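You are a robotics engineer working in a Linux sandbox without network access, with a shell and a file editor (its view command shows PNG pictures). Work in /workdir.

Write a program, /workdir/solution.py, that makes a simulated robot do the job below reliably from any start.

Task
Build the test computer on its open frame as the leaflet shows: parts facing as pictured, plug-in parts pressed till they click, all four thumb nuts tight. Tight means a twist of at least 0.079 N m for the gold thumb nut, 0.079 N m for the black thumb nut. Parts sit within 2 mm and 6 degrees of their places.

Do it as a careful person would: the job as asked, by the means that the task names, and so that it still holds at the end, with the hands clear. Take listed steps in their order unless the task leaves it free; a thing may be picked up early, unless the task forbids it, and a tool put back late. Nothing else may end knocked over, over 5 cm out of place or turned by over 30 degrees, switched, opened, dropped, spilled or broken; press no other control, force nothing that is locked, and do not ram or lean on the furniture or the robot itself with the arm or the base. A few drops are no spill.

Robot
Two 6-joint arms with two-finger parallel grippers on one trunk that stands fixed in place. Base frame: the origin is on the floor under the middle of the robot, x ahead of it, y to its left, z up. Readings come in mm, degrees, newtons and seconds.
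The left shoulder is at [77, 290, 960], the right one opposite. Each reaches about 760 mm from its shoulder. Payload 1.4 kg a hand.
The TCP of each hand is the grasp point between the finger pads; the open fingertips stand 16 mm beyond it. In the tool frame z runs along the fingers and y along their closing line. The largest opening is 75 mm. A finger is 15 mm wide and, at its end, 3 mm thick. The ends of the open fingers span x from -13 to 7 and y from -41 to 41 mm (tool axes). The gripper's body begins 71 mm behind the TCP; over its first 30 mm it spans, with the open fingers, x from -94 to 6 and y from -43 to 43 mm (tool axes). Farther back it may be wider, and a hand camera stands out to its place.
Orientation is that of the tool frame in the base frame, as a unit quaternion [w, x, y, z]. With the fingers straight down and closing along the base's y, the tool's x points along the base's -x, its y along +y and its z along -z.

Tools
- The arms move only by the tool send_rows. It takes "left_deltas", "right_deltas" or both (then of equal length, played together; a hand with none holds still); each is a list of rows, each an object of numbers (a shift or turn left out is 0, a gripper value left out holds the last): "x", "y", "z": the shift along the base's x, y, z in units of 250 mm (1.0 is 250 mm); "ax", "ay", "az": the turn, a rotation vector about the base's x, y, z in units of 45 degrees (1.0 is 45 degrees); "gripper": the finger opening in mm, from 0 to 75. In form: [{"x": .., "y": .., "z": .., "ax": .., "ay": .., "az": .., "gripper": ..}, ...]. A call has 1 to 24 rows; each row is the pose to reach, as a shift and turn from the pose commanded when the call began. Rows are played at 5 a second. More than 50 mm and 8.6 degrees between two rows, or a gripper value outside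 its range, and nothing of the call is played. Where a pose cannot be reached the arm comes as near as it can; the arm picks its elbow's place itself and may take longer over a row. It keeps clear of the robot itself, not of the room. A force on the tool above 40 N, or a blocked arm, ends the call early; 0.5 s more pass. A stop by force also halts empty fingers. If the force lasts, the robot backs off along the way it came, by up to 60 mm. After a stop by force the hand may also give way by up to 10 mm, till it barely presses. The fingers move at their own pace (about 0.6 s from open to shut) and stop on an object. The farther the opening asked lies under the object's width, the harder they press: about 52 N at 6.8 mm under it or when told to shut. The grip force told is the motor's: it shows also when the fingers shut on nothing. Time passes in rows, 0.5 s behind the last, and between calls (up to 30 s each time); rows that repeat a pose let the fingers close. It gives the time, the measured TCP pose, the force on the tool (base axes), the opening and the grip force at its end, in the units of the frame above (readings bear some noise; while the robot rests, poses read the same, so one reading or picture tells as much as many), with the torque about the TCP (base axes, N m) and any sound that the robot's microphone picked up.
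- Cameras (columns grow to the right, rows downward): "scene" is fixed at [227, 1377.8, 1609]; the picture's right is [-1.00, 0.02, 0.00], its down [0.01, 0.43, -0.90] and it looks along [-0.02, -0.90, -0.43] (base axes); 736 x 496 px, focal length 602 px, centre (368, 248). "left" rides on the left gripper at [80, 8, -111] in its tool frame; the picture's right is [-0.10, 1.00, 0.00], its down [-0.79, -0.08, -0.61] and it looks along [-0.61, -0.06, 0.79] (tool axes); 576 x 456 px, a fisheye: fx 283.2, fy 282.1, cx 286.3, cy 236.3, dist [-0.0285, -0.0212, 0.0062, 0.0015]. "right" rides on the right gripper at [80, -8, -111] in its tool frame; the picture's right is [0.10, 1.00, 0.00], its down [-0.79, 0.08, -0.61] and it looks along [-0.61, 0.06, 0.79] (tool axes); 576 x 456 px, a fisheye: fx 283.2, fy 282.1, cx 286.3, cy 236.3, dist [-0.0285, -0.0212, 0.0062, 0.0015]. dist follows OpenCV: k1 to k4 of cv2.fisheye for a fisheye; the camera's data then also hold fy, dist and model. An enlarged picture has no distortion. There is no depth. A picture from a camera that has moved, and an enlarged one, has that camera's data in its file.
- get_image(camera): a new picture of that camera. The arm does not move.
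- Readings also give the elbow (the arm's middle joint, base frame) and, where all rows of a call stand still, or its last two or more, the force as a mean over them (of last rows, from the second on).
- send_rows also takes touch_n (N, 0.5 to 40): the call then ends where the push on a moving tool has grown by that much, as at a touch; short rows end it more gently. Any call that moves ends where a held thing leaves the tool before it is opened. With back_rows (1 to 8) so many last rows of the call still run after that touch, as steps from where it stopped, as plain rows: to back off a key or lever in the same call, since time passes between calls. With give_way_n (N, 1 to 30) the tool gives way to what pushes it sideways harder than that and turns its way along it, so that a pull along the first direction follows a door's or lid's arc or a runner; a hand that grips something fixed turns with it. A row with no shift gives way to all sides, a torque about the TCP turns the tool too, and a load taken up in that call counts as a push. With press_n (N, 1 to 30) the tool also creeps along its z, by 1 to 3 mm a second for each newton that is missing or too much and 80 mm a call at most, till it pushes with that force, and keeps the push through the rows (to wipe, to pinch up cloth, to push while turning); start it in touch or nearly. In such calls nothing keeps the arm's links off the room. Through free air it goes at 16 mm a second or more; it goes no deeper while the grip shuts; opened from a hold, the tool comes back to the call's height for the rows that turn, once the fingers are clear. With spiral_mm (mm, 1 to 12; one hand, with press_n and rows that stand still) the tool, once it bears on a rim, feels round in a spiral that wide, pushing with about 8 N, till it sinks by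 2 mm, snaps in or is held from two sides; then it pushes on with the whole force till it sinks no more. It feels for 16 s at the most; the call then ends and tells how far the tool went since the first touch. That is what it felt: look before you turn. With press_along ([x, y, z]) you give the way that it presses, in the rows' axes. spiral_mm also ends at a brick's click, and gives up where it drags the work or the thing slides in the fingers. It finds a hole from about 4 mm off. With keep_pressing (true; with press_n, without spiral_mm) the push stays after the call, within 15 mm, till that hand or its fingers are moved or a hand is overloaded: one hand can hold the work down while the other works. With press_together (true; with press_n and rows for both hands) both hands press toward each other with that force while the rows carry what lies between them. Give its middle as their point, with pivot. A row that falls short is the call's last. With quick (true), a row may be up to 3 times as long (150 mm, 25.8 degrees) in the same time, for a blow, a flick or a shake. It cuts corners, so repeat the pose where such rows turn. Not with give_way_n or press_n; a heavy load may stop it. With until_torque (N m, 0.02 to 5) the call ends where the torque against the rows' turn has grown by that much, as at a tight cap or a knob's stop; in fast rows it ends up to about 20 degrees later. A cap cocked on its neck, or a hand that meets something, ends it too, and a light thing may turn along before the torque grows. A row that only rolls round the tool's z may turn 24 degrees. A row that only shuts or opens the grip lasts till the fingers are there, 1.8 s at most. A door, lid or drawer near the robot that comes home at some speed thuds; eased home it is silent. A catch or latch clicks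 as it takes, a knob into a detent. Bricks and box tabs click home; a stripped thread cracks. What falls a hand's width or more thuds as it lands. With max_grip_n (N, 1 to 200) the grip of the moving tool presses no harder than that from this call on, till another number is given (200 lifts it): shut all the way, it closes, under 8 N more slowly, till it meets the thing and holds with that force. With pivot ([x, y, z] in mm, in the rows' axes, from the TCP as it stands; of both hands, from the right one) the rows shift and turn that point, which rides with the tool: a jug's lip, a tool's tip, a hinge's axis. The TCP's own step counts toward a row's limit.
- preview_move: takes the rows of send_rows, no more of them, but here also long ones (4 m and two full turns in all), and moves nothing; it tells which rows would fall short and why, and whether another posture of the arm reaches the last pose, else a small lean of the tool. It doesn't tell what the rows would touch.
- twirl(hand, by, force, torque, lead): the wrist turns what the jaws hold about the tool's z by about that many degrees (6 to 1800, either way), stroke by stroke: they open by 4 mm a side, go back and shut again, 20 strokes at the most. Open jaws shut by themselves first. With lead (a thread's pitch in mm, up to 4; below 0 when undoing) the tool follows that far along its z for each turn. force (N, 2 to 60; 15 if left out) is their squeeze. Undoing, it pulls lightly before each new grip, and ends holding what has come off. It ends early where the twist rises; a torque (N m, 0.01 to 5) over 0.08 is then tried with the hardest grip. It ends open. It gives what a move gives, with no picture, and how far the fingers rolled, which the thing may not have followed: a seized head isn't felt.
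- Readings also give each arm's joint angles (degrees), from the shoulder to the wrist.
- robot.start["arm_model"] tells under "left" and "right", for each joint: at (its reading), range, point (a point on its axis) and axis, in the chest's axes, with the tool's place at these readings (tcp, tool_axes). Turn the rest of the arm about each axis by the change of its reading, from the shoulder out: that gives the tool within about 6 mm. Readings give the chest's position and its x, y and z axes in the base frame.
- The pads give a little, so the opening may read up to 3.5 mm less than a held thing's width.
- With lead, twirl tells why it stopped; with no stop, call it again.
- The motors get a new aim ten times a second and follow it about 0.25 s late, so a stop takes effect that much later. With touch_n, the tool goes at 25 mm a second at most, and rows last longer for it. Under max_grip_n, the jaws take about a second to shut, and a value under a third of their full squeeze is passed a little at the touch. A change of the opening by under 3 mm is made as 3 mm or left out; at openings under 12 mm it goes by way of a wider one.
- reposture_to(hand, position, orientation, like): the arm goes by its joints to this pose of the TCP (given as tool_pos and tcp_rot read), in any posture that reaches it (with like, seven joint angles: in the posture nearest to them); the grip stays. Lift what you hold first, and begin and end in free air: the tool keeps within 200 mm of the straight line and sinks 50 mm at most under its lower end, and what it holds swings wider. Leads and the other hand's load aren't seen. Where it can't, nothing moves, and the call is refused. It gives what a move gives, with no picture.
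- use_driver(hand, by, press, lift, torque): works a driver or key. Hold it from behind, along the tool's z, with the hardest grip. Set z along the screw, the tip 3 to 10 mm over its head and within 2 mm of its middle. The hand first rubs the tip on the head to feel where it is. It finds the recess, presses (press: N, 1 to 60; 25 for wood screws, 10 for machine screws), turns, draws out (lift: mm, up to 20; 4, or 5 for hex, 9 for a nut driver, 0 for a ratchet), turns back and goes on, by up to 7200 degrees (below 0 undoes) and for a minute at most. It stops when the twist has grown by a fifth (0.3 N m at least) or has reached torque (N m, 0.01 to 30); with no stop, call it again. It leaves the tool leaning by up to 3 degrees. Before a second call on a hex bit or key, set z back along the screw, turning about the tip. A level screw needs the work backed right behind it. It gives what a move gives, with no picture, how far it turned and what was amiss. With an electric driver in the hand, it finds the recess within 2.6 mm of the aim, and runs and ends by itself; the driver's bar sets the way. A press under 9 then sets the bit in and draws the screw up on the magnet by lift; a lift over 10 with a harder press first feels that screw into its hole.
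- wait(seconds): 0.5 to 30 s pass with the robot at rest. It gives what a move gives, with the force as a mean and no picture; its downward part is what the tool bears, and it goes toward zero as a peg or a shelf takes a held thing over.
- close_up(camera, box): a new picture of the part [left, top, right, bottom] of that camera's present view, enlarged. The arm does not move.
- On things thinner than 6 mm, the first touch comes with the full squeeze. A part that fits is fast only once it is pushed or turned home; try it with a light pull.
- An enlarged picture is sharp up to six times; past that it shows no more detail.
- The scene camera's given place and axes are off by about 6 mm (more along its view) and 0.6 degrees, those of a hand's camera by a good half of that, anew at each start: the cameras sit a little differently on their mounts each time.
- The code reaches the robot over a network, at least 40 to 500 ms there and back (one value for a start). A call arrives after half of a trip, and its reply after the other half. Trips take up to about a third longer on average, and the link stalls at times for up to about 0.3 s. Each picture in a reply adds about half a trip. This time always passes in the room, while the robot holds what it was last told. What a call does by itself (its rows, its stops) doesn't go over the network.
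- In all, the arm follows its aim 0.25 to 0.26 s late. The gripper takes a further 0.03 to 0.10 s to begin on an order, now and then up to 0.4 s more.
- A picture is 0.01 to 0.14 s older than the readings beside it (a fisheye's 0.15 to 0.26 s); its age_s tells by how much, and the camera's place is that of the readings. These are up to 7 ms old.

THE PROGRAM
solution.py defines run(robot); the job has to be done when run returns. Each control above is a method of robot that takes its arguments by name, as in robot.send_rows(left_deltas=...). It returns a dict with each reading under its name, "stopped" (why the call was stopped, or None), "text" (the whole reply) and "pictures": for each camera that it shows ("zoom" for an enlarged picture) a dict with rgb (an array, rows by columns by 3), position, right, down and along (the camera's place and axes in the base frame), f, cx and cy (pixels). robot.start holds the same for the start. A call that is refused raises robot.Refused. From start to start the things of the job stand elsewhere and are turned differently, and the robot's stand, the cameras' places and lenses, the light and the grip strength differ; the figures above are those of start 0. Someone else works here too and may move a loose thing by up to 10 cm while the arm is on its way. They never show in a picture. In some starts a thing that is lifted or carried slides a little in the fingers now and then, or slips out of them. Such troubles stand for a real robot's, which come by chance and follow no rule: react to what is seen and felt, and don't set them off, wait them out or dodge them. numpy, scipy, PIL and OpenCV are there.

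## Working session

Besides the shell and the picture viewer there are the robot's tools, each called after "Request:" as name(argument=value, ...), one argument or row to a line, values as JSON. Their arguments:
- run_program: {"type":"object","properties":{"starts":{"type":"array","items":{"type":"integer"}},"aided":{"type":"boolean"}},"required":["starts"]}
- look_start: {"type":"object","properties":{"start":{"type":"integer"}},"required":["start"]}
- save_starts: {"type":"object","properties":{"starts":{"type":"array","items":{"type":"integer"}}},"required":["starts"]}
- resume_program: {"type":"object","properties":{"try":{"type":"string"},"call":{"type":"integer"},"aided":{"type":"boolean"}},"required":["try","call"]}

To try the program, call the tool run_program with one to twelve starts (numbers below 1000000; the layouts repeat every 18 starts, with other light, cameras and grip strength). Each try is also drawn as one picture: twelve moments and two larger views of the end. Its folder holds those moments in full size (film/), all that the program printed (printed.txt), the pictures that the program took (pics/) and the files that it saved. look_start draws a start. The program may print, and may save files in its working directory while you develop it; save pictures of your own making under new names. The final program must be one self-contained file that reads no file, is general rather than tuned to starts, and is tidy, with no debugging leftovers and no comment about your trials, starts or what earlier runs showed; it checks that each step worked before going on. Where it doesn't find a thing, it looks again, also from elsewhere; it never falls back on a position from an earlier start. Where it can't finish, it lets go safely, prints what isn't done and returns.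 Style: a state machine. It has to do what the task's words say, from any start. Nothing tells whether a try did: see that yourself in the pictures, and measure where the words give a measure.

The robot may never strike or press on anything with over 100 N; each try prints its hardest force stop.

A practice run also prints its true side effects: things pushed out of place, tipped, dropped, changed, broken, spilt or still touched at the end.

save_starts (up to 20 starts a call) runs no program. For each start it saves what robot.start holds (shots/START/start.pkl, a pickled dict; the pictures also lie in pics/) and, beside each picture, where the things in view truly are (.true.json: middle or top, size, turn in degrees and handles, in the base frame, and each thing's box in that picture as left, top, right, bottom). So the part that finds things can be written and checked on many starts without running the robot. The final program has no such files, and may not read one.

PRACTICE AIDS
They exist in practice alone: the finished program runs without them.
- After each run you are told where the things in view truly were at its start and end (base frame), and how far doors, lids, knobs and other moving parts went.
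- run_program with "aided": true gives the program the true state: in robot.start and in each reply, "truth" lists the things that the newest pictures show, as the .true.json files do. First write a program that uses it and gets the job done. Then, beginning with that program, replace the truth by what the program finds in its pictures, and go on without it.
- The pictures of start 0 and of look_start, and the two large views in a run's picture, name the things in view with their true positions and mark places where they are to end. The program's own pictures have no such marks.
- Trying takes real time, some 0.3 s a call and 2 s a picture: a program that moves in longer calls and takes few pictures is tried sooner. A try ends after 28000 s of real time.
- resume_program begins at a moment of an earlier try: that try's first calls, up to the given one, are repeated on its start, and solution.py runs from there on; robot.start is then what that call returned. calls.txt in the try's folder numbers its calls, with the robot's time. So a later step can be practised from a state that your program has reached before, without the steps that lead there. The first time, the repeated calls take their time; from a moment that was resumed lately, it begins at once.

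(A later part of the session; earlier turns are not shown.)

```bash
cd /workdir; sed -n 290,540p src/h_plan.py
```

```text
        return costs, rooms

    def free_spots(self, relief, radius, banned=None):
        """Bare places on the mat and the trays with room for a thing: some near each arm and some near both."""
        heights = relief.plain if banned is None else np.maximum(relief.plain, banned.plain)
        space = sum(cv2.distanceTransform((np.abs(heights - floor) < 1.0).astype(np.uint8), cv2.DIST_L2, 5)[::10, ::10]
                    for floor in (BENCH_TOP, BENCH_TOP + 4.0))
        inland = relief.spaces(-1.0, np.inf)[::10, ::10]
        cells = np.argwhere((space > radius + 10) & (inland > radius + 24))
        points = np.c_[cells * 10 + Relief.CORNER, heights[::10, ::10][tuple(cells.T)]]
        distances = [np.linalg.norm(points[:, :2] - arm.chain.base[:2], axis=1) for arm in self.arms]
        roominess = (3.0 * np.minimum(space - radius, 35) + 1.5 * np.minimum(inland - radius, 90))[tuple(cells.T)]
        chosen = [spaced(points, np.argsort(1.5 * np.abs(distance - 380) - roominess + 0.25 * np.abs(points[:, 1])), 60.0, count)
                  for distance, count in zip([*distances, np.maximum(*distances)], (4, 4, 3))]
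        return points[np.unique(np.concatenate(chosen)).astype(int)]

    def bench_places(self, kind, relief, rests, banned=None):
        spots = self.free_spots(relief, 0.8 * kind.shape.radius, banned)
        return np.array([pose(spot, rz(yaw)) @ rest for spot in spots for rest in rests for yaw in range(0, 360, 45)]).reshape(-1, 4, 4)

    def air_places(self, kind):
        count = 400
        random = np.random.default_rng(1)
        places = np.tile(np.eye(4), (count, 1, 1))
        places[:, :3, :3] = Rotation.random(count, random_state=1).as_matrix()
        middles = random.uniform((370, -50, 935), (470, 50, 965), (count, 3))
        places[:, :3, 3] = middles - places[:, :3, :3] @ kind.shape.middle
        return places

    def air_costs(self, grasps, places, relief):
        """Cost for each place, arm and grasp of holding a thing in the air with the hand on its own side."""
        tools = places[:, None] @ grasps.frames
        costs = np.full((len(places), 2, len(grasps.frames)), np.inf)
        for k, arm in enumerate(self.arms):
            where = np.nonzero((tools[..., 2, 2] < -0.15) & (arm.chain.mirror * tools[..., 1, 2] < -0.1))
            back = tools[where] @ backed(STAND_OFF)
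            costs[where[0], k, where[1]] = np.where((arm.calibration.leeway(back) > 3) & off_trunk(back),
                                                    self.reach_costs(arm, tools[where], relief) + 1.0 + back[:, 2, 2], np.inf)
        return costs

    def plan(self, thing, goal, shunned=()):
        """The next move for a thing on the bench or in a hand, or None."""
        grasps = grasps_of(thing.kind)
        if thing.hand is None:
            thing.square_up()
            start, rooms = self.taking_costs(grasps, self.scene.grounded(thing)[None], self.scene.relief(thing), self.scene.relief())
            start = start[0] + grasps.costs + self.penalties(grasps, shunned)
        else:
            held = [one_grasp(thing.kind, inverse(thing.local) @ backed(back), thing.width) for back in SHALLOWER]
            grasps = Grasps(*(np.concatenate([getattr(each, field) for each in (*held, grasps)]) for field in vars(grasps)))
            grasps.costs[:len(held)] = np.inf
            start = np.full((2, len(grasps.frames)), np.inf)
            start[self.arms.index(thing.hand), :len(held)] = SHALLOWER ** 2
        if not np.isfinite(start).any():
            return None
        stations = [("deliver", *goal.options(self, thing, grasps))]
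        ahead = {"deliver": stations[0][2]}
        if (start + ahead["deliver"].min(0, initial=np.inf)).min() > start.min() + goal.good_enough:
            stations += self.detours(thing, grasps, start, ahead, shunned)
        totals = [ahead[action] + start for action, *_ in stations]
        choice = int(np.argmin([total.min(initial=np.inf) for total in totals]))
        if not np.isfinite(totals[choice]).any():
            return None
        action, places, _, leaving = stations[choice]
        place, side, index = np.unravel_index(totals[choice].argmin(), totals[choice].shape)
        cost, width = totals[choice].min(), grasps.widths[index]
        if thing.hand is None:
            return Move("pick", self.arms[side], grasps.frames[index], width, thing.pose, width + 2 * Relief.GAPS[rooms[0, index]], cost)
        if action == "hand_over":
            index = leaving[place, side, index]
            width = grasps.widths[index]
            return Move(action, self.arms[1 - side], grasps.frames[index], width, places[place], width + 16, cost)
        return Move(action, self.arms[side], grasps.frames[index], width, places[place], width + 2 * Relief.GAPS[leaving[place, index]], cost)

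    def penalties(self, grasps, shunned):
        """Makes grasps dearer that are like ones that have failed."""
        result = np.zeros((2, len(grasps.frames)))
        for arm, frame in shunned:
            near = np.linalg.norm(grasps.frames[:, :3, 3] - frame[:3, 3], axis=1) < 12
            result[self.arms.index(arm)] += 3.0 * (near & (np.einsum("kij,ij->k", grasps.frames[:, :3, :3], frame[:3, :3]) > 2.9))
        return result

    def detours(self, thing, grasps, start, ahead, shunned):
        """Adds the costs to the goal by way of the bench and of the other hand."""
        kind, relief = thing.kind, self.scene.relief(thing)
        taking = grasps.costs + self.penalties(grasps, shunned)
        firm, leaning = kind.stands
        spots = self.bench_places(kind, relief, firm + leaning)
        standing, rooms = self.taking_costs(grasps, spots, relief, relief)
        after = np.arange(len(spots)).reshape(-1, len(firm + leaning), 8)
        after[:, len(firm):] = after[:, :1]
        meetings = self.air_places(kind)
        holding = self.air_costs(grasps, meetings, relief) if kind.shape.radius > 25 else np.zeros((0, 2, len(grasps.frames)))
        partners = np.zeros(holding.shape, int)
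        crowded = crowding(grasps) if len(holding) else None
        value = ahead["deliver"].min(0, initial=np.inf)
        for _ in range(4):
            ahead["put_down"] = standing + (standing + taking + value).min((1, 2), keepdims=True)[after.ravel()] + self.REGRASP
            ahead["hand_over"] = np.full(holding.shape, np.inf)
            for place, side in itertools.product(range(len(holding)), (0, 1)):
                onward = holding[place, 1 - side] + taking[1 - side] + value[1 - side]
                givers, takers = np.flatnonzero(np.isfinite(holding[place, side])), np.flatnonzero(np.isfinite(onward))
                if len(givers) and len(takers):
                    pairs = crowded[np.ix_(givers, takers)] + onward[takers]
                    ahead["hand_over"][place, side, givers] = holding[place, side, givers] + pairs.min(1) + self.HANDOVER
                    partners[place, side, givers] = takers[pairs.argmin(1)]
            value = np.min([costs.min(0, initial=np.inf) for costs in ahead.values()], axis=0)
            if np.isfinite(start + value).any():
                break
        return [("put_down", spots, standing, rooms), ("hand_over", meetings, holding, partners)]

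    def prod(self, thing, attempt):
        """The arm, the tool's pose on a standing part and the opening for pressing on its top."""
        size, crown = np.ptp(thing.shape.corners, axis=0)[:2], thing.kind.crown
        along, across = np.eye(3)[np.argsort(-size)]
        tips, touches = SHUT_TIPS, []
        tilts = [np.eye(3), *(turn(axis * angle) for axis in (along, across) for angle in range(-40, 41, 10) if angle)]
        for tilt, closing in itertools.product(tilts, (along, -along, across, -across)):
            axes = tilt @ np.c_[np.cross(closing, -UP), closing, -UP]
            touching = tips[tips @ axes[2] < (tips @ axes[2]).min() + 0.1]
            spread = size.max() > 40 and abs(axes[:, 1] @ along) > 0.999
            wobble = (size.min() < 20 < size.max() / 2) * (12.5 - np.ptp(touching @ axes.T @ across)) * (0.2 + 0.1 * norm(crown[:2]))
            touches.append((pose(crown - axes @ touching.mean(0), axes), 0.35 * size.max() * spread, wobble))
        touches = Grasps(*zip(*touches))
        costs = self.standing_costs(touches, raised(thing.pose, 5.0)[None], self.scene.relief(), 3.0)[0][0] + touches.costs
        if not np.isfinite(costs).any():
            raise Trouble(f"the top of the {thing.name} is out of reach")
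        for side, index in np.argwhere(np.isfinite(costs)):
            arm, frame = self.arms[side], touches.frames[index]
            strength = arm.strength(arm.calibration.exact(thing.pose @ frame), apply(inverse(frame), crown))
            costs[side, index] += max(36.0 + 4 * attempt - strength, 0.0) * (0.3 + 0.3 * attempt)
        side, index = np.unravel_index(costs.argmin(), costs.shape)
        return self.arms[side], touches.frames[index], touches.widths[index]

    def vantage(self, arm, thing):
        """The way to a pose from which an idle hand's camera sees a held part from the side, or None."""
        holder, mount, lens, relief = thing.hand, arm.calibration.mount, arm.lens, self.scene.relief()
        foot = apply(thing.pose, (*thing.shape.middle[:2], thing.shape.low[2] + 10.0))
        hands = [hand_axes(yaw, pitch) for yaw in range(-150, 151, 15) for pitch in (-5, 10, 25)]
        tools = np.array([pose(foot - axes @ apply(mount, (0, 0, far)), axes) for axes in hands for far in (240, 290, 340)])
        eyes, points = tools @ mount, GLOVE.at(tools, np.full(len(tools), 75.0))
        costs = self.reach_costs(arm, tools, relief) + np.linalg.norm(eyes[:, :3, 3] - foot, axis=1) / 100
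        costs -= 8 * np.abs(eyes[:, :3, 2] @ holder.tool[:3, 1])
        apart = (placed(tools, -WRIST_TO_TCP[None])[:, 0, 1] - apply(holder.tool, -WRIST_TO_TCP)[1]) * arm.chain.mirror
        costs[(apart < 115) | (eyes[:, 0, 3] < 230) | ~relief.clear(points, np.full(points.shape[1], 5))] = np.inf
        rated = []
        for k in np.argsort(costs)[:min(np.isfinite(costs).sum(), 30)]:
            if min(hand_shape(75.0).distance(apply(inverse(raised(holder.tool, up)), points[k, ::2])).min() for up in (-25, 25, 75)) > 20:
                lens.eye = eyes[k]
                rated.append((costs[k] - 8 * self.scene.exposure(lens, thing), k))
        for _, k in sorted(rated)[:3]:
            with contextlib.suppress(Trouble):
                return self.way(arm, arm.calibration.exact(tools[k]))

    # ---- drawing the frame nearer

    def berth(self):
        """Where the frame is handiest: between the trays, near the bench's edge, toward the left arm."""
        bench, frame = self.scene.bench.pose, self.scene.computer.pose
        square = rz(wrap(heading(bench) - heading(frame), 90)) @ frame[:3, :3]
        reach = np.abs(self.scene.computer.kind.shape.corners @ (bench[:3, :3].T @ square).T).max(0)
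        x = max(BENCH_X[0] + reach[0] + 6.0, apply(inverse(bench), (430, 0, 0))[0])
        right, left = RACK_AT[1] + 120 + reach[1], -104 - reach[1]
        return pose(apply(bench, (x, max(left - 18.0, (left + right) / 2), 0)), square)

    @staticmethod
    def remoteness(frame, berth):
        away = (frame - berth)[:2, 3]
        return math.hypot(away[0], 0.6 * away[1]) + 1.2 * max(gap(frame, berth)[1] - 3.0, 0.0)

    def lane(self, berth, margin):
        """A block over the ground that the frame covers on its way."""
        corners = np.vstack([apply(frame, self.scene.computer.kind.shape.corners) for frame in (self.scene.computer.pose, berth)])
        corners = np.vstack([corners[:, :2] + margin * rz(angle)[:2, 0] for angle in range(0, 360, 45)])
        return Shape([prism(corners[ConvexHull(corners).vertices], (BENCH_TOP - 10, BENCH_TOP + 200), None, sharp=False)])

    def reserved(self):
        """The strip beside the rack, if a flat fan is yet to be tipped up there."""
        strip = Shape([box((-130, 130), (-250, -100), (0, 100), None, pose(RACK_AT), sharp=False)])
        return [(strip, self.scene.bench.pose) for fan in self.scene.named("fan") if fan.local is not None and lean(fan.pose) > 60]

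    def pull(self, berth):
        """The pull at a stud that brings the frame nearest to its berth, or None."""
        computer, relief = self.scene.computer, self.scene.relief(self.scene.computer)
        rim = sheet([(-103, -123, 0), (103, -123, 0), (103, 123, 0), (-103, 123, 0)], 4.0)
        feet = oblong((-94, 94), (-112, 112), 0)
        grasps = grasps_of(computer.kind)
        standing, _ = self.standing_costs(grasps, computer.pose[None], self.scene.relief())

        def distance(frame):
            return self.remoteness(frame, berth)

        pulls = []
        for stud, length, angle in itertools.product(STUDS, (15, 25, 35, 50, 65), range(0, 360, 15)):
            shift = length * rz(angle)[:, 0]
            frames = towed(computer, apply(computer.pose, (*stud, 0)), shift)
            if (distance(frames[-1]) < distance(computer.pose) - 6 and relief.heights(placed(frames[1:], rim)).max() < BENCH_TOP + 1
                    and relief.heights(placed(frames, feet)).min() > BENCH_TOP - 1):
                own = np.linalg.norm(grasps.frames[:, :2, 3] - stud, axis=1) < 40
                ends = np.array([shifted(tool, shift) for tool in computer.pose @ grasps.frames])
                costs = standing[0] + grasps.costs + [np.where(own, self.reach_costs(arm, ends, relief), np.inf) for arm in self.arms]
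                side, k = np.unravel_index(costs.argmin(), costs.shape)
                cost = distance(frames[-1]) + costs.min()
                pulls.append(Move("draw", self.arms[side], grasps.frames[k], grasps.widths[k], frames[-1], 22.0, cost, shift))
        return min((move for move in pulls if np.isfinite(move.cost)), key=lambda move: move.cost, default=None)

    # ---- ways through the air

    def lifted(self, arm, q, height, aside):
        """Joint positions on the way up to a height, as far as the joints allow, and out from beside the other hand."""
        tool = arm.calibration.tool(Posture(q, np.zeros(6)))
        near = gap(tool, self.arms[arm is self.arms[0]].tool)[0] < 220
        shift = np.array([0.0, near * aside * arm.chain.mirror, max(height - tool[2, 3], 0.0)])
        return [q] if norm(shift) < 2 else [q, *arm.line(tool, shifted(tool, shift))]

    def passes(self, arm, first, last, relief):
        """Whether the hand and its load get from one posture to another with room to spare."""
        count = math.ceil(np.abs(last - first).max() / 1.5) + 1
        path = np.linspace(first, last, count + 1)
        tools = np.array([arm.calibration.tool(Posture(q, np.zeros(6))) for q in path])
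        points = GLOVE.at(tools, np.full(len(tools), arm.opening))
        if arm.load is not None:
            points = np.concatenate([points, placed(tools @ arm.load.local, arm.load.kind.skin)], axis=1)
        if not (relief.clear(points, np.full(points.shape[1], 5)) & relief.under(arm.chain.motors(tools, path))).all():
            return False
        other = self.arms[arm is self.arms[0]]
        obstacles = [(hand_shape(75.0), other.tool)] + ([(other.load.shape, other.load.pose)] if other.load else [])
        for shape, frame in obstacles:
            local = apply(inverse(frame), points[:, ::2].reshape(-1, 3))
            local = local[np.linalg.norm(local - shape.middle, axis=1) < shape.radius + 12]
            if len(local) and shape.distance(local).min() < 6.0:
                return False
        return True

    def way(self, arm, q):
        """Joint positions that lead to q: up, across and down."""
        relief = self.scene.relief()
        for aside, height in itertools.product((0, 60, 130), BENCH_TOP + np.r_[40:160:20, 160:330:35]):
            rise, fall = self.lifted(arm, arm.goal, height, aside), self.lifted(arm, q, height, aside)
            for between in ([], [arm.resting]):
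                stops = [rise[-1], *between, fall[-1]]
                if (not between or height > BENCH_TOP + 220) and all(self.passes(arm, a, b, relief) for a, b in zip(stops, stops[1:])):
                    return rise[1:] + between + fall[::-1]
        raise Trouble(f"no free way for the {arm.side} arm")
```

```bash
cd /workdir; cat p.sh; cat dev/trace.py; cat dev/harness.py; cat dev/go.py; cat dev/ck.py
```

```text
#!/bin/bash
# p.sh NNN [from-line] : printed log without good measurements
for d in runs/$1*; do echo "#### $d"; grep -v " meas .* ok \|^ \[" $d/printed.txt | tail -n +${2:-1} | cut -c1-${W:-140}; done
import pickle, time, os
np.set_printoptions(linewidth=200,suppress=True,precision=2)
TR={'n':0,'save':True,'dir':'.','quiet':False}
def overlay(view,things,others=(),most=1500):
    im=np.ascontiguousarray(np.clip(view.rgb,0,255).astype(np.uint8))
    for k,(sh,T) in enumerate(things):
        o=Outline(view,sh,T,others,most)
        for p,w in zip(view.project(apply(T,o.points)),o.weight):
            cv2.circle(im,(int(round(p[0]*8)),int(round(p[1]*8))),6,(255,0,255) if w==1 else (255,255,0) if w>.5 else (0,255,255),-1,cv2.LINE_AA,3)
    return im
def trace(what,*a):
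    if what in('measure','identify'):
        name,m,good,view,scene=a; TR['n']+=1
        if not TR['quiet']: print('%03d %s %-13s %s q%.2f s%.2f c%.2f n%d su%.1f tw%s @%s'%(TR['n'],what[:4],name,'ok ' if good else 'BAD',m.quality,m.support,m.colours,m.count,m.surprise,m.twist.round(1),m.frame[:3,3].round(1)))
        if TR['save']:
            im=overlay(view,[(m.shape,m.frame)],m.others)[::-1,::-1].copy()
            cv2.putText(im,'%d %s %.2f'%(TR['n'],name,m.quality),(4,18),0,.6,(0,255,0) if good else (255,0,0),2)
            cv2.imwrite(os.path.join(TR['dir'],'m%03d.jpg'%TR['n']),im[...,::-1],[cv2.IMWRITE_JPEG_QUALITY,88])
    elif not TR['quiet']: print(what,*[np.round(x,2) if isinstance(x,(np.ndarray,float)) else x for x in a])
import io, sys, types
class Proxy:
    def __init__(s,robot,n=0): s.t=0; s.text=robot.start.get('text',''); s._r=robot; s.n=n; s.start=robot.start; s.Refused=robot.Refused
    def __getattr__(s,name):
        if name.startswith('_'): raise AttributeError(name)
        f=getattr(s._r,name)
        def g(**k):
            s.n+=1; r=f(**k); s.t=r.get('t',s.t); s.text=r.get('text','')
            h=[l for l in r.get('text','').splitlines() if l.startswith('heard')]
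            if h or r.get('stopped') or 'out of reach' in r.get('text',''): print('   #%d %s %s %s'%(s.n,name,h,r.get('stopped')),[l for l in r['text'].splitlines() if 'reach' in l or 'body' in l])
            return r
        return g
G=globals()
class Pk(pickle.Pickler):
    def persistent_id(s,o):
        if isinstance(o,Proxy): return 'robot'
        if isinstance(o,type) and G.get(o.__name__) is o and o.__module__==G['__name__']: return 'class:'+o.__name__
        if 'Kind' in G and isinstance(o,Kind) and getattr(o,'key',None): return 'kind:'+o.key
        if isinstance(o,np.ndarray) and o.size>200000: return 'none'
        if isinstance(o,Relief): return 'none'
class Up(pickle.Unpickler):
    def persistent_load(s,p):
        if p=='robot': return s.robot
        if p=='none': return None
        if p.startswith('kind:'): return s.kinds[p[5:]]
        return G[p[6:]]
def save(robot,obj,tag=''):
    for n,k in obj.scene.kinds.items(): k.key=n
    with open('ck%04d.pkl'%robot.n,'wb') as f: Pk(f).dump((obj,TR['n']))
    open('ck%04d.txt'%robot.n,'w').write(robot.text)
    print('== checkpoint',robot.n,tag)
def restore(robot,run,call):
    robot=Proxy(robot,call)
    u=Up(open(glob.glob('/workdir/runs/%s*/ck%04d.pkl'%(run,call))[0],'rb')); u.robot=robot; u.kinds=catalogue()
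    obj,TR['n']=u.load()
    obj.scene.__dict__.pop('bare',None); obj.scene.bench.shape=joined([(obj.scene.mat,pose()),*trays()])
    for t in obj.scene.things:
        if getattr(t,'last',None) is not None and t.last.ndim==1: t.last=pose(t.last)
    for o,d in [(obj,dict(failed=None,start_afresh=False,hand=None,lookouts=20,coaxings=0,set_aside=[]))]+[(t,dict(last=None)) for t in obj.scene.things]+EXTRA(obj):
        for k,v in d.items(): o.__dict__.setdefault(k,v)
    for t in obj.scene.things:
        if t is not obj.scene.computer: t.shape=t.kind.shape
    return robot,obj
import glob
def where(scene):
    for t in scene.things: print('  %-14s'%t.name,None if t.local is None else ((t.middle-scene.bench.pose[:3,3]).round(1).tolist(),round(heading(t.pose)),round(lean(t.pose))),t.seen)
def rel(K,thing,local):
    d=inverse(K.scene.computer.pose@local)@thing.pose; return 'rel %s %s'%(d[:3,3].round(2),turn_of(d).round(1))
def snap(K,A,points,margin=20):
    v=K.scene.zoom(A,points,margin); TR['n']+=1; cv2.imwrite('m%03d.jpg'%TR['n'],np.clip(v.rgb,0,255).astype(np.uint8)[::-1,::-1,::-1]); print('snap',TR['n'])

def drive(robot,job,until=None,stop_on_trouble=True,skip=(),patience=99,cap=4200):
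    """runs the state machine with checkpoints"""
    t0=time.time()
    while job.state is not None:
        st=job.state
        if st=='choose' and job.troubles>=patience and job.steps:
            s=job.steps.pop(0); print('!!!! GIVING UP',s.name); job.troubles,job.searches,job.coaxings,job.shunned,job.start_afresh=0,0,0,[],True
            if s.name=='cooler': job.steps.pop(0)
        while job.state=='choose' and job.steps and job.steps[0].name in skip: job.steps.pop(0)
        if st not in('choose',): save(robot,job,'%s %s t=%.0f real=%.0f'%(st,job.thing and job.thing.name,robot.t,time.time()-t0))
        if until and until(job): return
        if time.time()-t0>cap: print('!!!! TIME CAP'); return
        if st=='recover' and stop_on_trouble: return
        job.advance()
    print('END calls',robot.n,'t',robot.t,'real %.0f'%(time.time()-t0))
def fresh(job,keep=False):
    """new step definitions for a restored job"""
    new=seats(job.scene.computer); n=len(job.steps); 
    new=new[len(new)-n:]
    if n and job.goal is job.steps[0]:
        new[0].local=job.goal.local; new[0].__dict__.update({k:v for k,v in job.goal.__dict__.items() if k in('fast','snug')}); job.goal=new[0]
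    job.steps=new

def EXTRA(job): return [(a,dict(watching=False)) for a in job.arms]+[(s,dict(hardest=0.)) for s in job.steps]
def which(robot,options):
    """the (run, call) among some that this resumed start is"""
    best=None
    for run,call in options:
        lines=open(glob.glob('/workdir/runs/%s*/calls.txt'%run)[0]).read().splitlines()
        t=[float(l.split()[1]) for l in lines if l.split()[0]==str(call)]
        f=glob.glob('/workdir/runs/%s*/ck%04d.txt'%(run,call))
        if 't' in robot.start and t: d=abs(robot.start['t']-t[0])
        elif f:
            import difflib; d=1-difflib.SequenceMatcher(None,open(f[0]).read(),robot.start.get('text','')).ratio()
        else: d=50
        if best is None or d<best[0]: best=d,run,call
    print('resuming',best); return best[1:]
OPT={}
import re
def start_number():
    m=re.search(r'start(\d+)',os.getcwd()); print('cwd',os.getcwd()); return int(m.group(1)) if m else -1
DROPS={}; RNG=np.random.default_rng(5); JOB=[None]
_carry=Skills.carry_to
def _carry_to(K,arm,thing,seat):
    if thing.name not in DROPS: return _carry(K,arm,thing,seat)
    if DROPS[thing.name]>0:
        DROPS[thing.name]-=1; K.make_way(arm)
        q=within_range(arm.calibration.exact(K.place(seat)@pose((0,0,seat.rim+16))@inverse(thing.local)))
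        rows=arm.timed(arm.commands(K.planner.way(arm,q)),30.); k=RNG.integers(1,max(2,int(.6*len(rows))))
        arm.play(rows[:k]); p=thing.middle
        arm.play(rows[k:k+2]+rows[k+1:k+2],min(75.,arm.opening+14)); arm.goal=arm.posture.q.copy()
        raise Trouble('DROP %s at %s'%(thing.name,p.round()))
    if not OPT.get('only') or thing.name=='mainboard': return _carry(K,arm,thing,seat)
    job=JOB[0]; print('RECOVERED',thing.name); job.steps[:]=[s for s in job.steps if s.name!=thing.name]
    job.troubles,job.searches,job.coaxings,job.shunned=-1,0,0,[]
    K.lay_down(arm); raise Trouble('next')
Skills.carry_to=_carry_to
ALL={'mainboard':1,'gold nut':2,'processor':2,'contact frame':2,'heat sink':2,'black nut':1,'power module':1,'memory':2,'cooler':1,'fan':1,'button':1,'drive':2,'card':2}
def run(robot):
    start_number()
    if 'at' in OPT:
        robot,job=restore(robot,*(which(robot,OPT['at']) if isinstance(OPT['at'],list) else OPT['at'])); fresh(job)
        if 'state' in OPT: job.state=OPT['state']
        if 'prep' in OPT: OPT['prep'](job)
    else:
        robot=Proxy(robot); job=Job(robot)
    JOB[0]=job
    if 'per' in OPT:
        job.advance(); OPT.update(OPT['per'](job.scene.bench.pose[:2,3],job.scene.computer))
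    DROPS.update(OPT.get('drops',{}))
    drive(robot,job,until=OPT.get('until'),stop_on_trouble=OPT.get('stop',False),skip=OPT.get('skip',()),patience=OPT.get('patience',99),cap=OPT.get('cap',5400))
# offline checkpoint loading: exec(open('dev/ck.py').read()); job=ck('037',171)
import glob,sys,pickle
exec(''.join(open(f).read() for f in sorted(glob.glob('/workdir/src/*.py'))))
exec(open('/workdir/dev/trace.py').read()); exec(open('/workdir/dev/harness.py').read()); TR['dir']='/tmp'
class _R: start={}; Refused=type('Refused',(Exception,),{})
def ck(run,call): return restore(_R(),run,call)[1]
exec(open('/workdir/dev/tools.py').read())
import json
def loadpic(run,name):
    d=json.load(open('/workdir/runs/%s/pics/%s.json'%(run,name))); d['rgb']=np.array(Image.open('/workdir/runs/%s/pics/%s.png'%(run,name)).convert('RGB')); return d
def pics(run): return sorted((os.path.basename(f)[:-5] for f in glob.glob('/workdir/runs/%s/pics/*.json'%run) if 'true' not in f),key=lambda n:int(n.split('_')[0]))
```

```bash
cd /workdir; n=$(grep -n "choose card" runs/051_start34/printed.txt | head -1 | cut -d: -f1); tail -n +$n runs/051_start34/printed.txt | cut -c1-220 | grep -v "^measure" | head -70
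```

```text
choose card pick right 20.87 30.1 [ 0.87  0.   -0.5 ] [ 617.5  -284.53  744.2 ]
== checkpoint 1310 pick card t=3121 real=4200
296 meas card          ok  q0.64 s0.82 c0.50 n182 su1.1 tw[ 0.1 -1.5  0.1 -0.  -0.2 -0. ] @[ 617.7 -286.   744.3]
297 meas card          ok  q0.57 s0.81 c0.40 n176 su1.0 tw[ 0.1  0.6 -0.1  0.  -0.  -0. ] @[ 617.7 -284.4  744. ]
close_on miss [-0.06 -0.1   1.65]
close_on miss [1.39 0.33 1.96]
close_on miss [ 2.2  -0.55  1.18]
close_on miss [ 0.4  -0.76  1.73]
close_on miss [ 2.17 -0.45  1.01]
gripped 16.5 16.7
choose card hand_over left 15.57 32.7 [ 0.08 -0.71 -0.7 ] [435.37 -52.2  911.27]
== checkpoint 1323 hand_over card t=3160 real=4236
298 meas card          ok  q0.61 s0.69 c0.54 n191 su0.7 tw[ 0.3 -0.  -0.1  0.4  0.1 -0.2] @[436.6 -52.3 910.4]
299 meas card          ok  q0.75 s0.82 c0.68 n353 su1.4 tw[ 0.2 -1.3 -1.9  0.2 -0.4 -0.1] @[437.  -53.4 908.5]
300 meas card          ok  q0.65 s0.73 c0.57 n381 su0.9 tw[ 0.6  0.3  0.4  0.1 -0.1  0.1] @[437.5 -53.  909.1]
close_on miss [ 1.1  -2.79  0.23]
close_on miss [-0.79  0.22 -0.1 ]
gripped 16.5 16.7
choose card deliver left 1.82 30.1 [ 0.26 -0.01 -0.97] [456.56   1.14 763.88]
== checkpoint 1337 deliver card t=3195 real=4286
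witness [ 13.01  17.65 104.24  44.28  66.95 -55.75]
301 meas frame         ok  q0.53 s0.57 c0.50 n214 su0.7 tw[ 0.2  0.4  0.2  0.  -0.1  0.1] @[476.1  96.9 740.7]
302 meas card          ok  q0.55 s0.59 c0.51 n370 su0.9 tw[-0.8  0.1 -0.5 -0.2 -0.3 -0.3] @[455.5   1.8 789.3]
303 meas frame         ok  q0.52 s0.56 c0.49 n99 su0.9 tw[-0.   0.3  0.5  0.  -0.2  0.1] @[476.   96.8 741. ]
304 meas card          ok  q0.57 s0.59 c0.55 n696 su1.4 tw[ 0.8  0.5  1.   0.  -0.7  0.3] @[456.7   2.3 790.3]
305 meas frame         ok  q0.50 s0.54 c0.47 n220 su0.5 tw[-0.2  0.1 -0.1  0.   0.   0. ] @[475.7  96.7 740.4]
306 meas card          ok  q0.55 s0.60 c0.50 n352 su1.6 tw[-0.5  0.1 -0.1  0.1  0.1 -0.2] @[455.3  -0.7 777.5]
307 meas frame         ok  q0.55 s0.55 c0.55 n70 su1.0 tw[ 0.   0.1 -0.3 -0.  -0.1 -0. ] @[475.9  96.6 740.2]
308 meas card          ok  q0.57 s0.56 c0.58 n634 su1.2 tw[ 0.4  0.4 -0.   0.2  0.1  0.3] @[455.8  -0.1 777.5]
hover [0.77 1.98] 13.58 13.98 [-0.13  0.06  0.26 -0.23  0.26  0.22]
hover [-0.5   0.56] 12.46 12.73 [ 0.    0.17 -0.23  0.3   0.02  0.22]
lower [ 0.4  -0.71] [5.61 5.69] [-0.6  0.4 -1.7] 
lower [-0.05 -0.58] [2.39 2.48] [ 0.7 -0.2  1.9] 
bear 6.0 [ 0.98 -0.24] [1.74 1.8 ] [ 0.1 -0.3  4.2] 
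bear 12.0 [1.9  0.17] [0.7 1.1] [ 0.6 -0.3  9.3] 
bear 18.0 [ 2.44 -0.49] [-0.09  0.32] [ 0.4 -0.2 16.5] 
bear 23.0 [ 2.59 -2.24] [-1.03 -0.45] [-0.6  0.6 20.2] 
bear 27.0 [ 4.61 -3.78] [-3.67 -2.4 ] [-1.6  0.7 24.6] 
== checkpoint 1357 check card t=3245 real=4383
309 meas frame         ok  q0.49 s0.54 c0.45 n214 su0.7 tw[-0.1  0.3 -0.   0.  -0.   0.1] @[475.7  96.9 740.4]
310 meas card*         ok  q0.53 s0.58 c0.48 n568 su1.7 tw[-0.5 -2.7 -0.9  8.   2.4 -0.2] @[454.5   3.9 767.2]
311 meas frame         ok  q0.60 s0.58 c0.61 n83 su1.6 tw[ 0.  -0.5  0.3  0.1 -0.  -0.1] @[475.8  96.3 740.8]
312 meas card          ok  q0.54 s0.58 c0.51 n551 su3.1 tw[ 1.5 -0.1 -0.5 -0.1 -0.3  0.2] @[456.1   3.7 766.5]
inspect [ 0.58 -2.61] 0.8 4.5
== checkpoint 1360 press card t=3246 real=4390
313 meas frame         ok  q0.58 s0.61 c0.56 n156 su1.7 tw[-0.1 -0.6  1.2 -0.1 -0.1 -0.1] @[475.7  95.9 741.7]
314 meas card          ok  q0.50 s0.57 c0.43 n575 su1.8 tw[ 0.3  0.  -0.6 -0.1 -0.1  0.1] @[456.2   3.6 765.8]
press 14.0 [2.68 3.07 0.97] [ 0.18 -0.28  0.51] [-0.1 -0.3 13.5] 
press 21.0 [ 2.69 13.55 -1.27] [ 2.5  -0.48  0.73] [-0.7 -1.6 18.1] 
press 27.0 [ 1.63 13.24 -3.77] [ 2.68 -0.17  0.73] [-0.7 -1.3 25.3] 
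press 31.0 [ 1.24 13.14 -5.36] [2.77 0.07 0.72] [ 0.2 -1.9 29.7] 
press 31.31 [ 0.86 13.13 -7.35] [2.7  0.15 0.72] [ 0.2 -1.9 29.4] 
== checkpoint 1376 check card t=3290 real=4465
315 meas frame         ok  q0.56 s0.59 c0.53 n187 su3.1 tw[ 2.2  2.7  2.5  0.5 -0.3 -0.1] @[478.2  99.8 743. ]
316 meas card          ok  q0.50 s0.52 c0.48 n415 su5.2 tw[-0.4 -2.1 -5.6  2.3  0.6 -0.1] @[455.4   0.8 761.4]
inspect [ 0.68 -0.21] -3.61 -2.58
== checkpoint 1378 press card t=3292 real=4468
317 meas frame         ok  q0.55 s0.58 c0.52 n159 su2.4 tw[-0.3 -1.7 -1.6 -0.3  0.2 -0.1] @[475.2  94.5 739. ]
318 meas card*         ok  q0.48 s0.56 c0.41 n587 su1.3 tw[ 1.6 -1.8  2.4  3.4  1.3  0.3] @[456.2   1.9 764. ]
press 14.0 [ 1.53 11.31  0.02] [ 2.32 -0.24  0.58] [-0.8 -0.7 12.5] 
press 21.0 [ 1.17 13.27 -1.6 ] [ 2.49 -0.26  0.65] [ 0.1 -1.3 20.3] 
press 27.0 [ 0.8  13.46 -3.21] [ 2.75 -0.03  0.64] [-1.5 -2.5 25.5] 
press 31.0 [-0.45 12.85 -5.76] [2.44 0.3  0.72] [-0.7 -2.1 30.1] 
press 31.01 [-0.72 12.65 -7.29] [2.44 0.3  0.72] [ 0.1 -2.  29.5] 
   #1391 send_rows [] stopped in row 3 (right hand): the arm was blocked (hand on something outside); the commanded pose is now the measured one []
== checkpoint 1394 check card t=3323 real=4532
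319 meas frame         ok  q0.57 s0.61 c0.54 n154 su1.4 tw[-0.3 -0.6  0.9 -0.1  0.  -0. ] @[475.4  95.9 741.4]
320 meas card*         ok  q0.54 s0.59 c0.50 n645 su1.9 tw[-0.1 -3.7 -3.5  6.9  0.2  0.6] @[456.    2.1 764.5]
inspect [ 0.31 -1.4 ] 0.14 0.9
== checkpoint 1396 press card t=3325 real=4535
```

```bash
cd /workdir; sed -n '/^def card_model/,/^def /p' src/d_models.py; sed -n '/^def board_model/,/^def /p' src/d_models.py;  sed -n '/^def socket/,/^def /p' src/d_models.py; for r in 047* 048* 049_start23 049_start24 050_start25 051_start27; do for d in runs/$r; do n=$(grep -n "deliver card" $d/printed.txt | head -1 | cut -d: -f1); [ -n "$n" ] && echo "#### $d" && tail -n +$n $d/printed.txt | grep -v " meas " | cut -c1-170 | head -34; done; done
```

```text
def card_model():
    return Shape([box((-72, 70.2), (-0.8, 0.8), (9.3, 68), (128, 60, 62)), box((-42.5, 42.5), (-0.8, 0.8), (0, 9.3), CONTACTS),
                  box((-66, 43.5), (0.8, 15.9), (16.2, 66), BLACK), box((70.2, 71.2), (-1.8, 17), (9.6, 77.4), SILVER),
                  box((57, 70.2), (0.8, 12.1), (24, 52.6), (42, 74, 125))])


CRADLE_AT = (-34.0, 0.0, 28.0)


def cooler_model():
def board_model():
    """Origin: the middle of the top face."""
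    x, y = CPU_AT
    solids = [box((-85, 85), (-85, 85), (-1.6, 0), GREEN), box((61.5, 85.4), (-59.7, 44.2), (0, 28.2), SILVER),
              box(span(x, 41), span(y, 41), (0, 2.9), WHITE), box(span(x, 32.8), span(y, 32.8), (0, 3), (105, 94, 62)),
              prism([(x - 20.6, y + 20.6), (x - 13.4, y + 20.6), (x - 20.6, y + 13.4)], (0, 5.1), (150, 58, 50)),
              *well(-13, 53, (26.5, 26.5), (0, 4.8), 3, BLACK, BEVEL), box(span(-13, 25), span(53, 25), (0, 1), GREY),
              *well(16, 76, (91.8, 8.3), (0, 10.3), 3, BLUE, BEVEL), box(span(16, 90), span(76, 6), (0, 1), BLUE),
              *well(-4, -76, (56.8, 14.8), (0, 10.9), 3.1, WHITE, BEVEL), box(span(-4, 55), span(-76, 12), (0, 1), WHITE)]
    solids += [box(span(53.1, 7.3), span(-44 + 11 * k, 7.3), (0, 4.2), GREY) for k in range(7)]
    solids += [rod(36 + 9 * k, 55, 6.4, (0, 7.9), SILVER, sides=10) for k in range(3)]
    for slot in (-44, -63):
        solids += well(slot, 0, (8.3, 139.7), (0, 6.9), 3, BLACK, BEVEL)
        solids.append(box(span(slot, 6), span(0, 138), (0, 1), PITCH))
    for side in (1, -1):
        solids += threaded_stud(x, y + side * STUD_SPREAD, (0, 5.9, 19.6), (110, 112, 110), 8.6, 0)
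        solids.append(wall(span(x, 46.8), span(y + side * 21.9, 3), (0, 5.5), WHITE, (0, -side), BEVEL))
        for end in (1, -1):
            solids += [wall(span(x + end * 21.9, 3), span(y + side * 17.2, 12.4), (0, 5.5), WHITE, (-end, 0), BEVEL),
                       rod(end * HOLE_SPREAD, side * HOLE_SPREAD, 9.5, (0, 0.05), SILVER),
                       rod(end * HOLE_SPREAD, side * HOLE_SPREAD, 4.6, (0, 0.08), (85, 88, 85))]
    return Shape(solids)


def processor_model():
#### runs/047_start24
== checkpoint 611 deliver card t=1258 real=1356
witness [ -9.26  24.83  94.9   56.77  65.8  -83.13]
hover [ 1.65 -0.69] 15.7 15.96 [-0.04  0.35  0.23 -0.38  0.31 -0.08]
hover [-1.79 -1.93] 9.42 10.06 [ 0.07  0.44 -1.13  0.44  0.39  0.24]
hover [-0.3  -0.73] 10.91 11.18 [-0.04  0.42 -1.2   0.95 -0.12  0.16]
lower [0.63 2.23] [10.61 11.1 ] [-1.5 -1.1 -0.7] 
bear 4.0 [-1.05  2.53] [9.1  9.48] [ 0.1 -0.6  1.6] 
stir [-1.65 -0.92] [0.8 1.8] [-0.3 -0.2 -0.3] 
lower [ 0.18 -0.64] [1.1 1.1] [-0.8 -0.1 -1.1] 
bear 6.0 [-1.82 -0.28] [0.77 1.13] [-0.9 -1.2  3.1] 
bear 12.0 [-3.58 -0.73] [-1.29 -0.18] [ 0.2  0.9 10.8] 
bear 13.51 [-4.69 -1.34] [-2.51 -1.22] [-0.5 -1.4 11. ] 
== checkpoint 631 check card t=1313 real=1441
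inspect [ 0.13 -0.55] 0.77 4.18
== checkpoint 634 press card t=1314 real=1446
press 14.0 [-1.06 -1.87  0.13] [-0.48  0.52  0.09] [ 1.7  1.2 12.2] 
press 21.0 [-1.1  -2.53 -1.35] [-0.73  0.28 -0.06] [-1.4  3.1 18.8] 
press 27.0 [-1.16 -2.53 -2.32] [-0.88  0.59 -0.04] [-1.2  4.3 24.2] 
press 31.0 [-1.27 -3.01 -3.3 ] [-0.96  0.51 -0.03] [-1.7  5.2 28. ] 
press 35.0 [-3.35 -2.29 -8.87] [-0.72  1.23 -0.13] [ 1.2  5.  31.5] 
== checkpoint 650 check card t=1351 real=1486
inspect [0.26 0.71] -1.54 2.11
== checkpoint 652 press card t=1353 real=1489
press 14.0 [-1.14 -3.08 -0.11] [-0.69  0.42 -0.05] [-0.4  1.6 12.5] 
press 21.0 [-1.06 -3.65 -1.58] [-0.84  0.25 -0.04] [ 0.8  2.3 19.9] 
press 27.0 [-1.05 -4.24 -2.55] [-0.99  0.25 -0.02] [ 1.1  2.5 26.4] 
press 31.0 [-1.83 -3.94 -4.34] [-0.76  0.48 -0.2 ] [ 0.   3.1 28.9] 
   #664 send_rows ['heard: snap'] None []
press 35.0 [ -2.13  -3.8  -10.22] [-0.84  0.88 -0.19] [ 0.7  4.  32.5] heard: snap
== checkpoint 666 check card t=1380 real=1521
inspect [ 0.24 -0.6 ] 0.08 0.98
== checkpoint 668 finish card t=1381 real=1523
END calls 669 t 1386.2 real 1526
#### runs/050_start25
== checkpoint 1160 deliver card t=2913 real=3766
witness [ 50.82  61.43  33.15  60.85  85.45 -10.23]
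hover [ 1.32 -1.34] 13.39 13.57 [-0.13  0.11  0.2  -0.13  0.15 -0.15]
hover [1.09 0.79] 12.27 12.34 [ 0.08 -0.17  0.33 -0.11 -0.03  0.08]
hover [-0.6   0.27] 11.18 11.44 [-0.07 -0.13  0.04 -0.08 -0.17 -0.17]
lower [ 0.39 -0.22] [7.41 7.51] [ 0.   0.3 -0.9] 
bear 4.0 [-0.67 -0.22] [1.95 2.67] [ 0.8  0.9 -1.1] 
lower [ 0.24 -0.79] [1.85 2.14] [0.1 0.2 1.8] 
bear 6.0 [-0.4   0.55] [1.68 1.9 ] [-0.6 -0.2  3.5] 
bear 12.0 [-1.34  0.82] [0.33 0.88] [-0.1 -0.4  9.3] 
bear 18.0 [-2.16  0.43] [-0.91 -0.02] [ 0.7  0.3 15.1] 
bear 23.0 [-5.17  1.73] [-3.71 -1.81] [-0.9  0.2 18.6] 
bear 27.0 [-7.62  1.96] [-6.   -3.27] [ 0.6  0.  24.4] 
== checkpoint 1182 check card t=2964 real=3858
inspect [ 0.25 -0.56] 0.78 4.3
== checkpoint 1185 press card t=2965 real=3863
press 14.0 [-0.11 -1.33 -0.57] [-0.51  0.55 -0.13] [ 1.2  1.9 14.4] 
press 21.0 [-0.28 -1.71 -1.94] [-0.61  0.33 -0.2 ] [ 1.1  1.9 20.2] 
press 27.0 [-0.6  -2.49 -3.05] [-0.77  0.49 -0.19] [ 0.9  3.1 26.7] 
press 31.0 [-1.88 -2.47 -5.47] [-0.76  0.98 -0.2 ] [ 0.2  4.3 29.3] 
   #1198 send_rows ['heard: snap'] None []
press 35.0 [-1.77 -2.57 -9.93] [-0.84  0.74 -0.19] [-1.8  4.1 32.3] heard: snap
== checkpoint 1200 check card t=3003 real=3910
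inspect [ 0.59 -0.69] 0.09 0.88
== checkpoint 1202 finish card t=3005 real=3913
END calls 1203 t 3010.6 real 3916
#### runs/051_start27
== checkpoint 1070 deliver card t=2546 real=3637
== checkpoint 1070 put_down card t=2546 real=3637
choose fan
== checkpoint 1078 coax fan t=2569 real=3666
coax fan drag right -45.42 0.0 [  2.34 -79.87   0.  ] [ 735.   -380.    754.86]
== checkpoint 1078 drag fan t=2569 real=3667
dragged [  2.34 -79.87   0.  ] [-17.23 -67.56 -27.77] [-2.7  4.1  4.6]
== checkpoint 1091 search fan t=2604 real=3695
guess fan 1.34 [ 725.44 -300.78  758.1 ]
guess fan 1.45 [ 728.62 -298.71  755.24]
   cand [(0.78, 89), (0.78, 93), (0.78, 87), (0.78, 91), (0.78, 93), (0.78, 91), (0.78, 89), (0.71, 93), (0.71, 89), (0.25, 2), (0.21, 26)] 1.03 1.22 0.48
287 iden fan           ok  q0.78 s0.77 c0.79 n466 su1.0 tw[ 4.   2.4 -3.6 -3.7 -0.5 -3. ] @[ 730.4 -296.   753.6]
choose fan
== checkpoint 1095 coax fan t=2611 real=3705
coax fan drag right -34.56 0.0 [  9.2  -28.98   0.  ] [ 740.   -325.    754.34]
== checkpoint 1095 drag fan t=2611 real=3706
dragged [  9.2  -28.98   0.  ] [ -7.28 -37.64 -25.26] [-2.3  1.   6. ]
choose fan
== checkpoint 1106 coax fan t=2642 real=3731
coax fan drag right -35.51 0.0 [  8.01 -32.17   0.  ] [ 740.   -335.    754.55]
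== checkpoint 1106 drag fan t=2642 real=3733
dragged [  8.01 -32.17   0.  ] [ -8.61 -43.52 -26.12] [-3.   2.4  4.2]
choose fan
== checkpoint 1118 coax fan t=2672 real=3757
coax fan drag right -46.36 54.0 [  2.35 -68.47   0.  ] [ 735.   -380.    754.65]
== checkpoint 1118 drag fan t=2672 real=3759
dragged [  2.35 -68.47   0.  ] [-18.85 -76.4  -25.41] [-5.   2.3  5.3]
== checkpoint 1129 search fan t=2702 real=3783
guess fan 1.52 [ 720.43 -303.97  758.73]
guess fan 1.49 [ 719.9  -303.52  759.23]
   cand [(0.77, 89), (0.77, 87), (0.7, 87), (0.77, 93), (0.77, 93), (0.78, 88), (0.77, 91), (0.69, 87), (0.69, 93), (0.38, 8), (0.39, 12)] 0.99 1.27 0.49
294 iden fan           ok  q0.78 s0.79 c0.77 n371 su0.7 tw[0.4 0.9 1.  0.2 2.5 4.8] @[ 732.2 -306.6  753.5]
choose fan
== checkpoint 1133 coax fan t=2709 real=3795
```

```bash
cd /workdir; grep -nE "^Trouble|GIVING|Not " runs/051_start34/printed.txt | cut -c1-200 | head -50; echo; grep -nE "^Trouble|GIVING|Not " runs/051_start27/printed.txt | cut -c1-200 | head -40
```

```text
224:Trouble in 'tighten': the left arm was stopped: stopped in row 11 (left hand): the held thing left the tool; the commanded pose is now the measured one
231:Trouble in 'tighten': the left arm was stopped: stopped in row 8 (left hand): the held thing left the tool; the commanded pose is now the measured one
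239:Trouble in 'tighten': the left arm was stopped: stopped in row 11 (left hand): the held thing left the tool; the commanded pose is now the measured one
246:Trouble in 'tighten': the left arm was stopped: stopped in row 8 (left hand): the held thing left the tool; the commanded pose is now the measured one
253:Trouble in 'tighten': the left arm was stopped: stopped in row 8 (left hand): the held thing left the tool; the commanded pose is now the measured one
255:!!!! GIVING UP gold nut
317:Trouble in 'check': the processor does not sit right
327:Trouble in 'pick': the fingers shut to 52 mm on the processor
364:Trouble in 'deliver': the left arm was stopped: out of reach
444:Trouble in 'deliver': the left arm was stopped: stopped in row 6 (left hand): the held thing left the tool; the commanded pose is now the measured one
862:Trouble in 'deliver': the left arm was stopped: stopped in row 7 (left hand): the held thing left the tool; the commanded pose is now the measured one
1128:Trouble in 'search': no button is to be seen
1131:Trouble in 'search': no button is to be seen
1134:Trouble in 'search': no button is to be seen
1137:Trouble in 'search': no button is to be seen
1139:!!!! GIVING UP button
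1290:Not sure: the card is down in its socket, but no click was heard

113:Trouble in 'pick': the fingers shut to 28 mm on the button
609:Trouble in 'check': the memory does not sit right
630:Trouble in 'pick': the fingers shut to 19 mm on the memory
919:Trouble in 'make_room': the fan cannot be got hold of
924:Trouble in 'make_room': the fan cannot be got hold of
929:Trouble in 'make_room': the fan cannot be got hold of
934:Trouble in 'make_room': the fan cannot be got hold of
939:Trouble in 'make_room': the fan cannot be got hold of
941:!!!! GIVING UP fan
1016:Trouble in 'deliver': the left arm was stopped: out of reach
1035:Trouble in 'deliver': the left arm was stopped: out of reach
1161:Trouble in 'check': the card does not sit right
```

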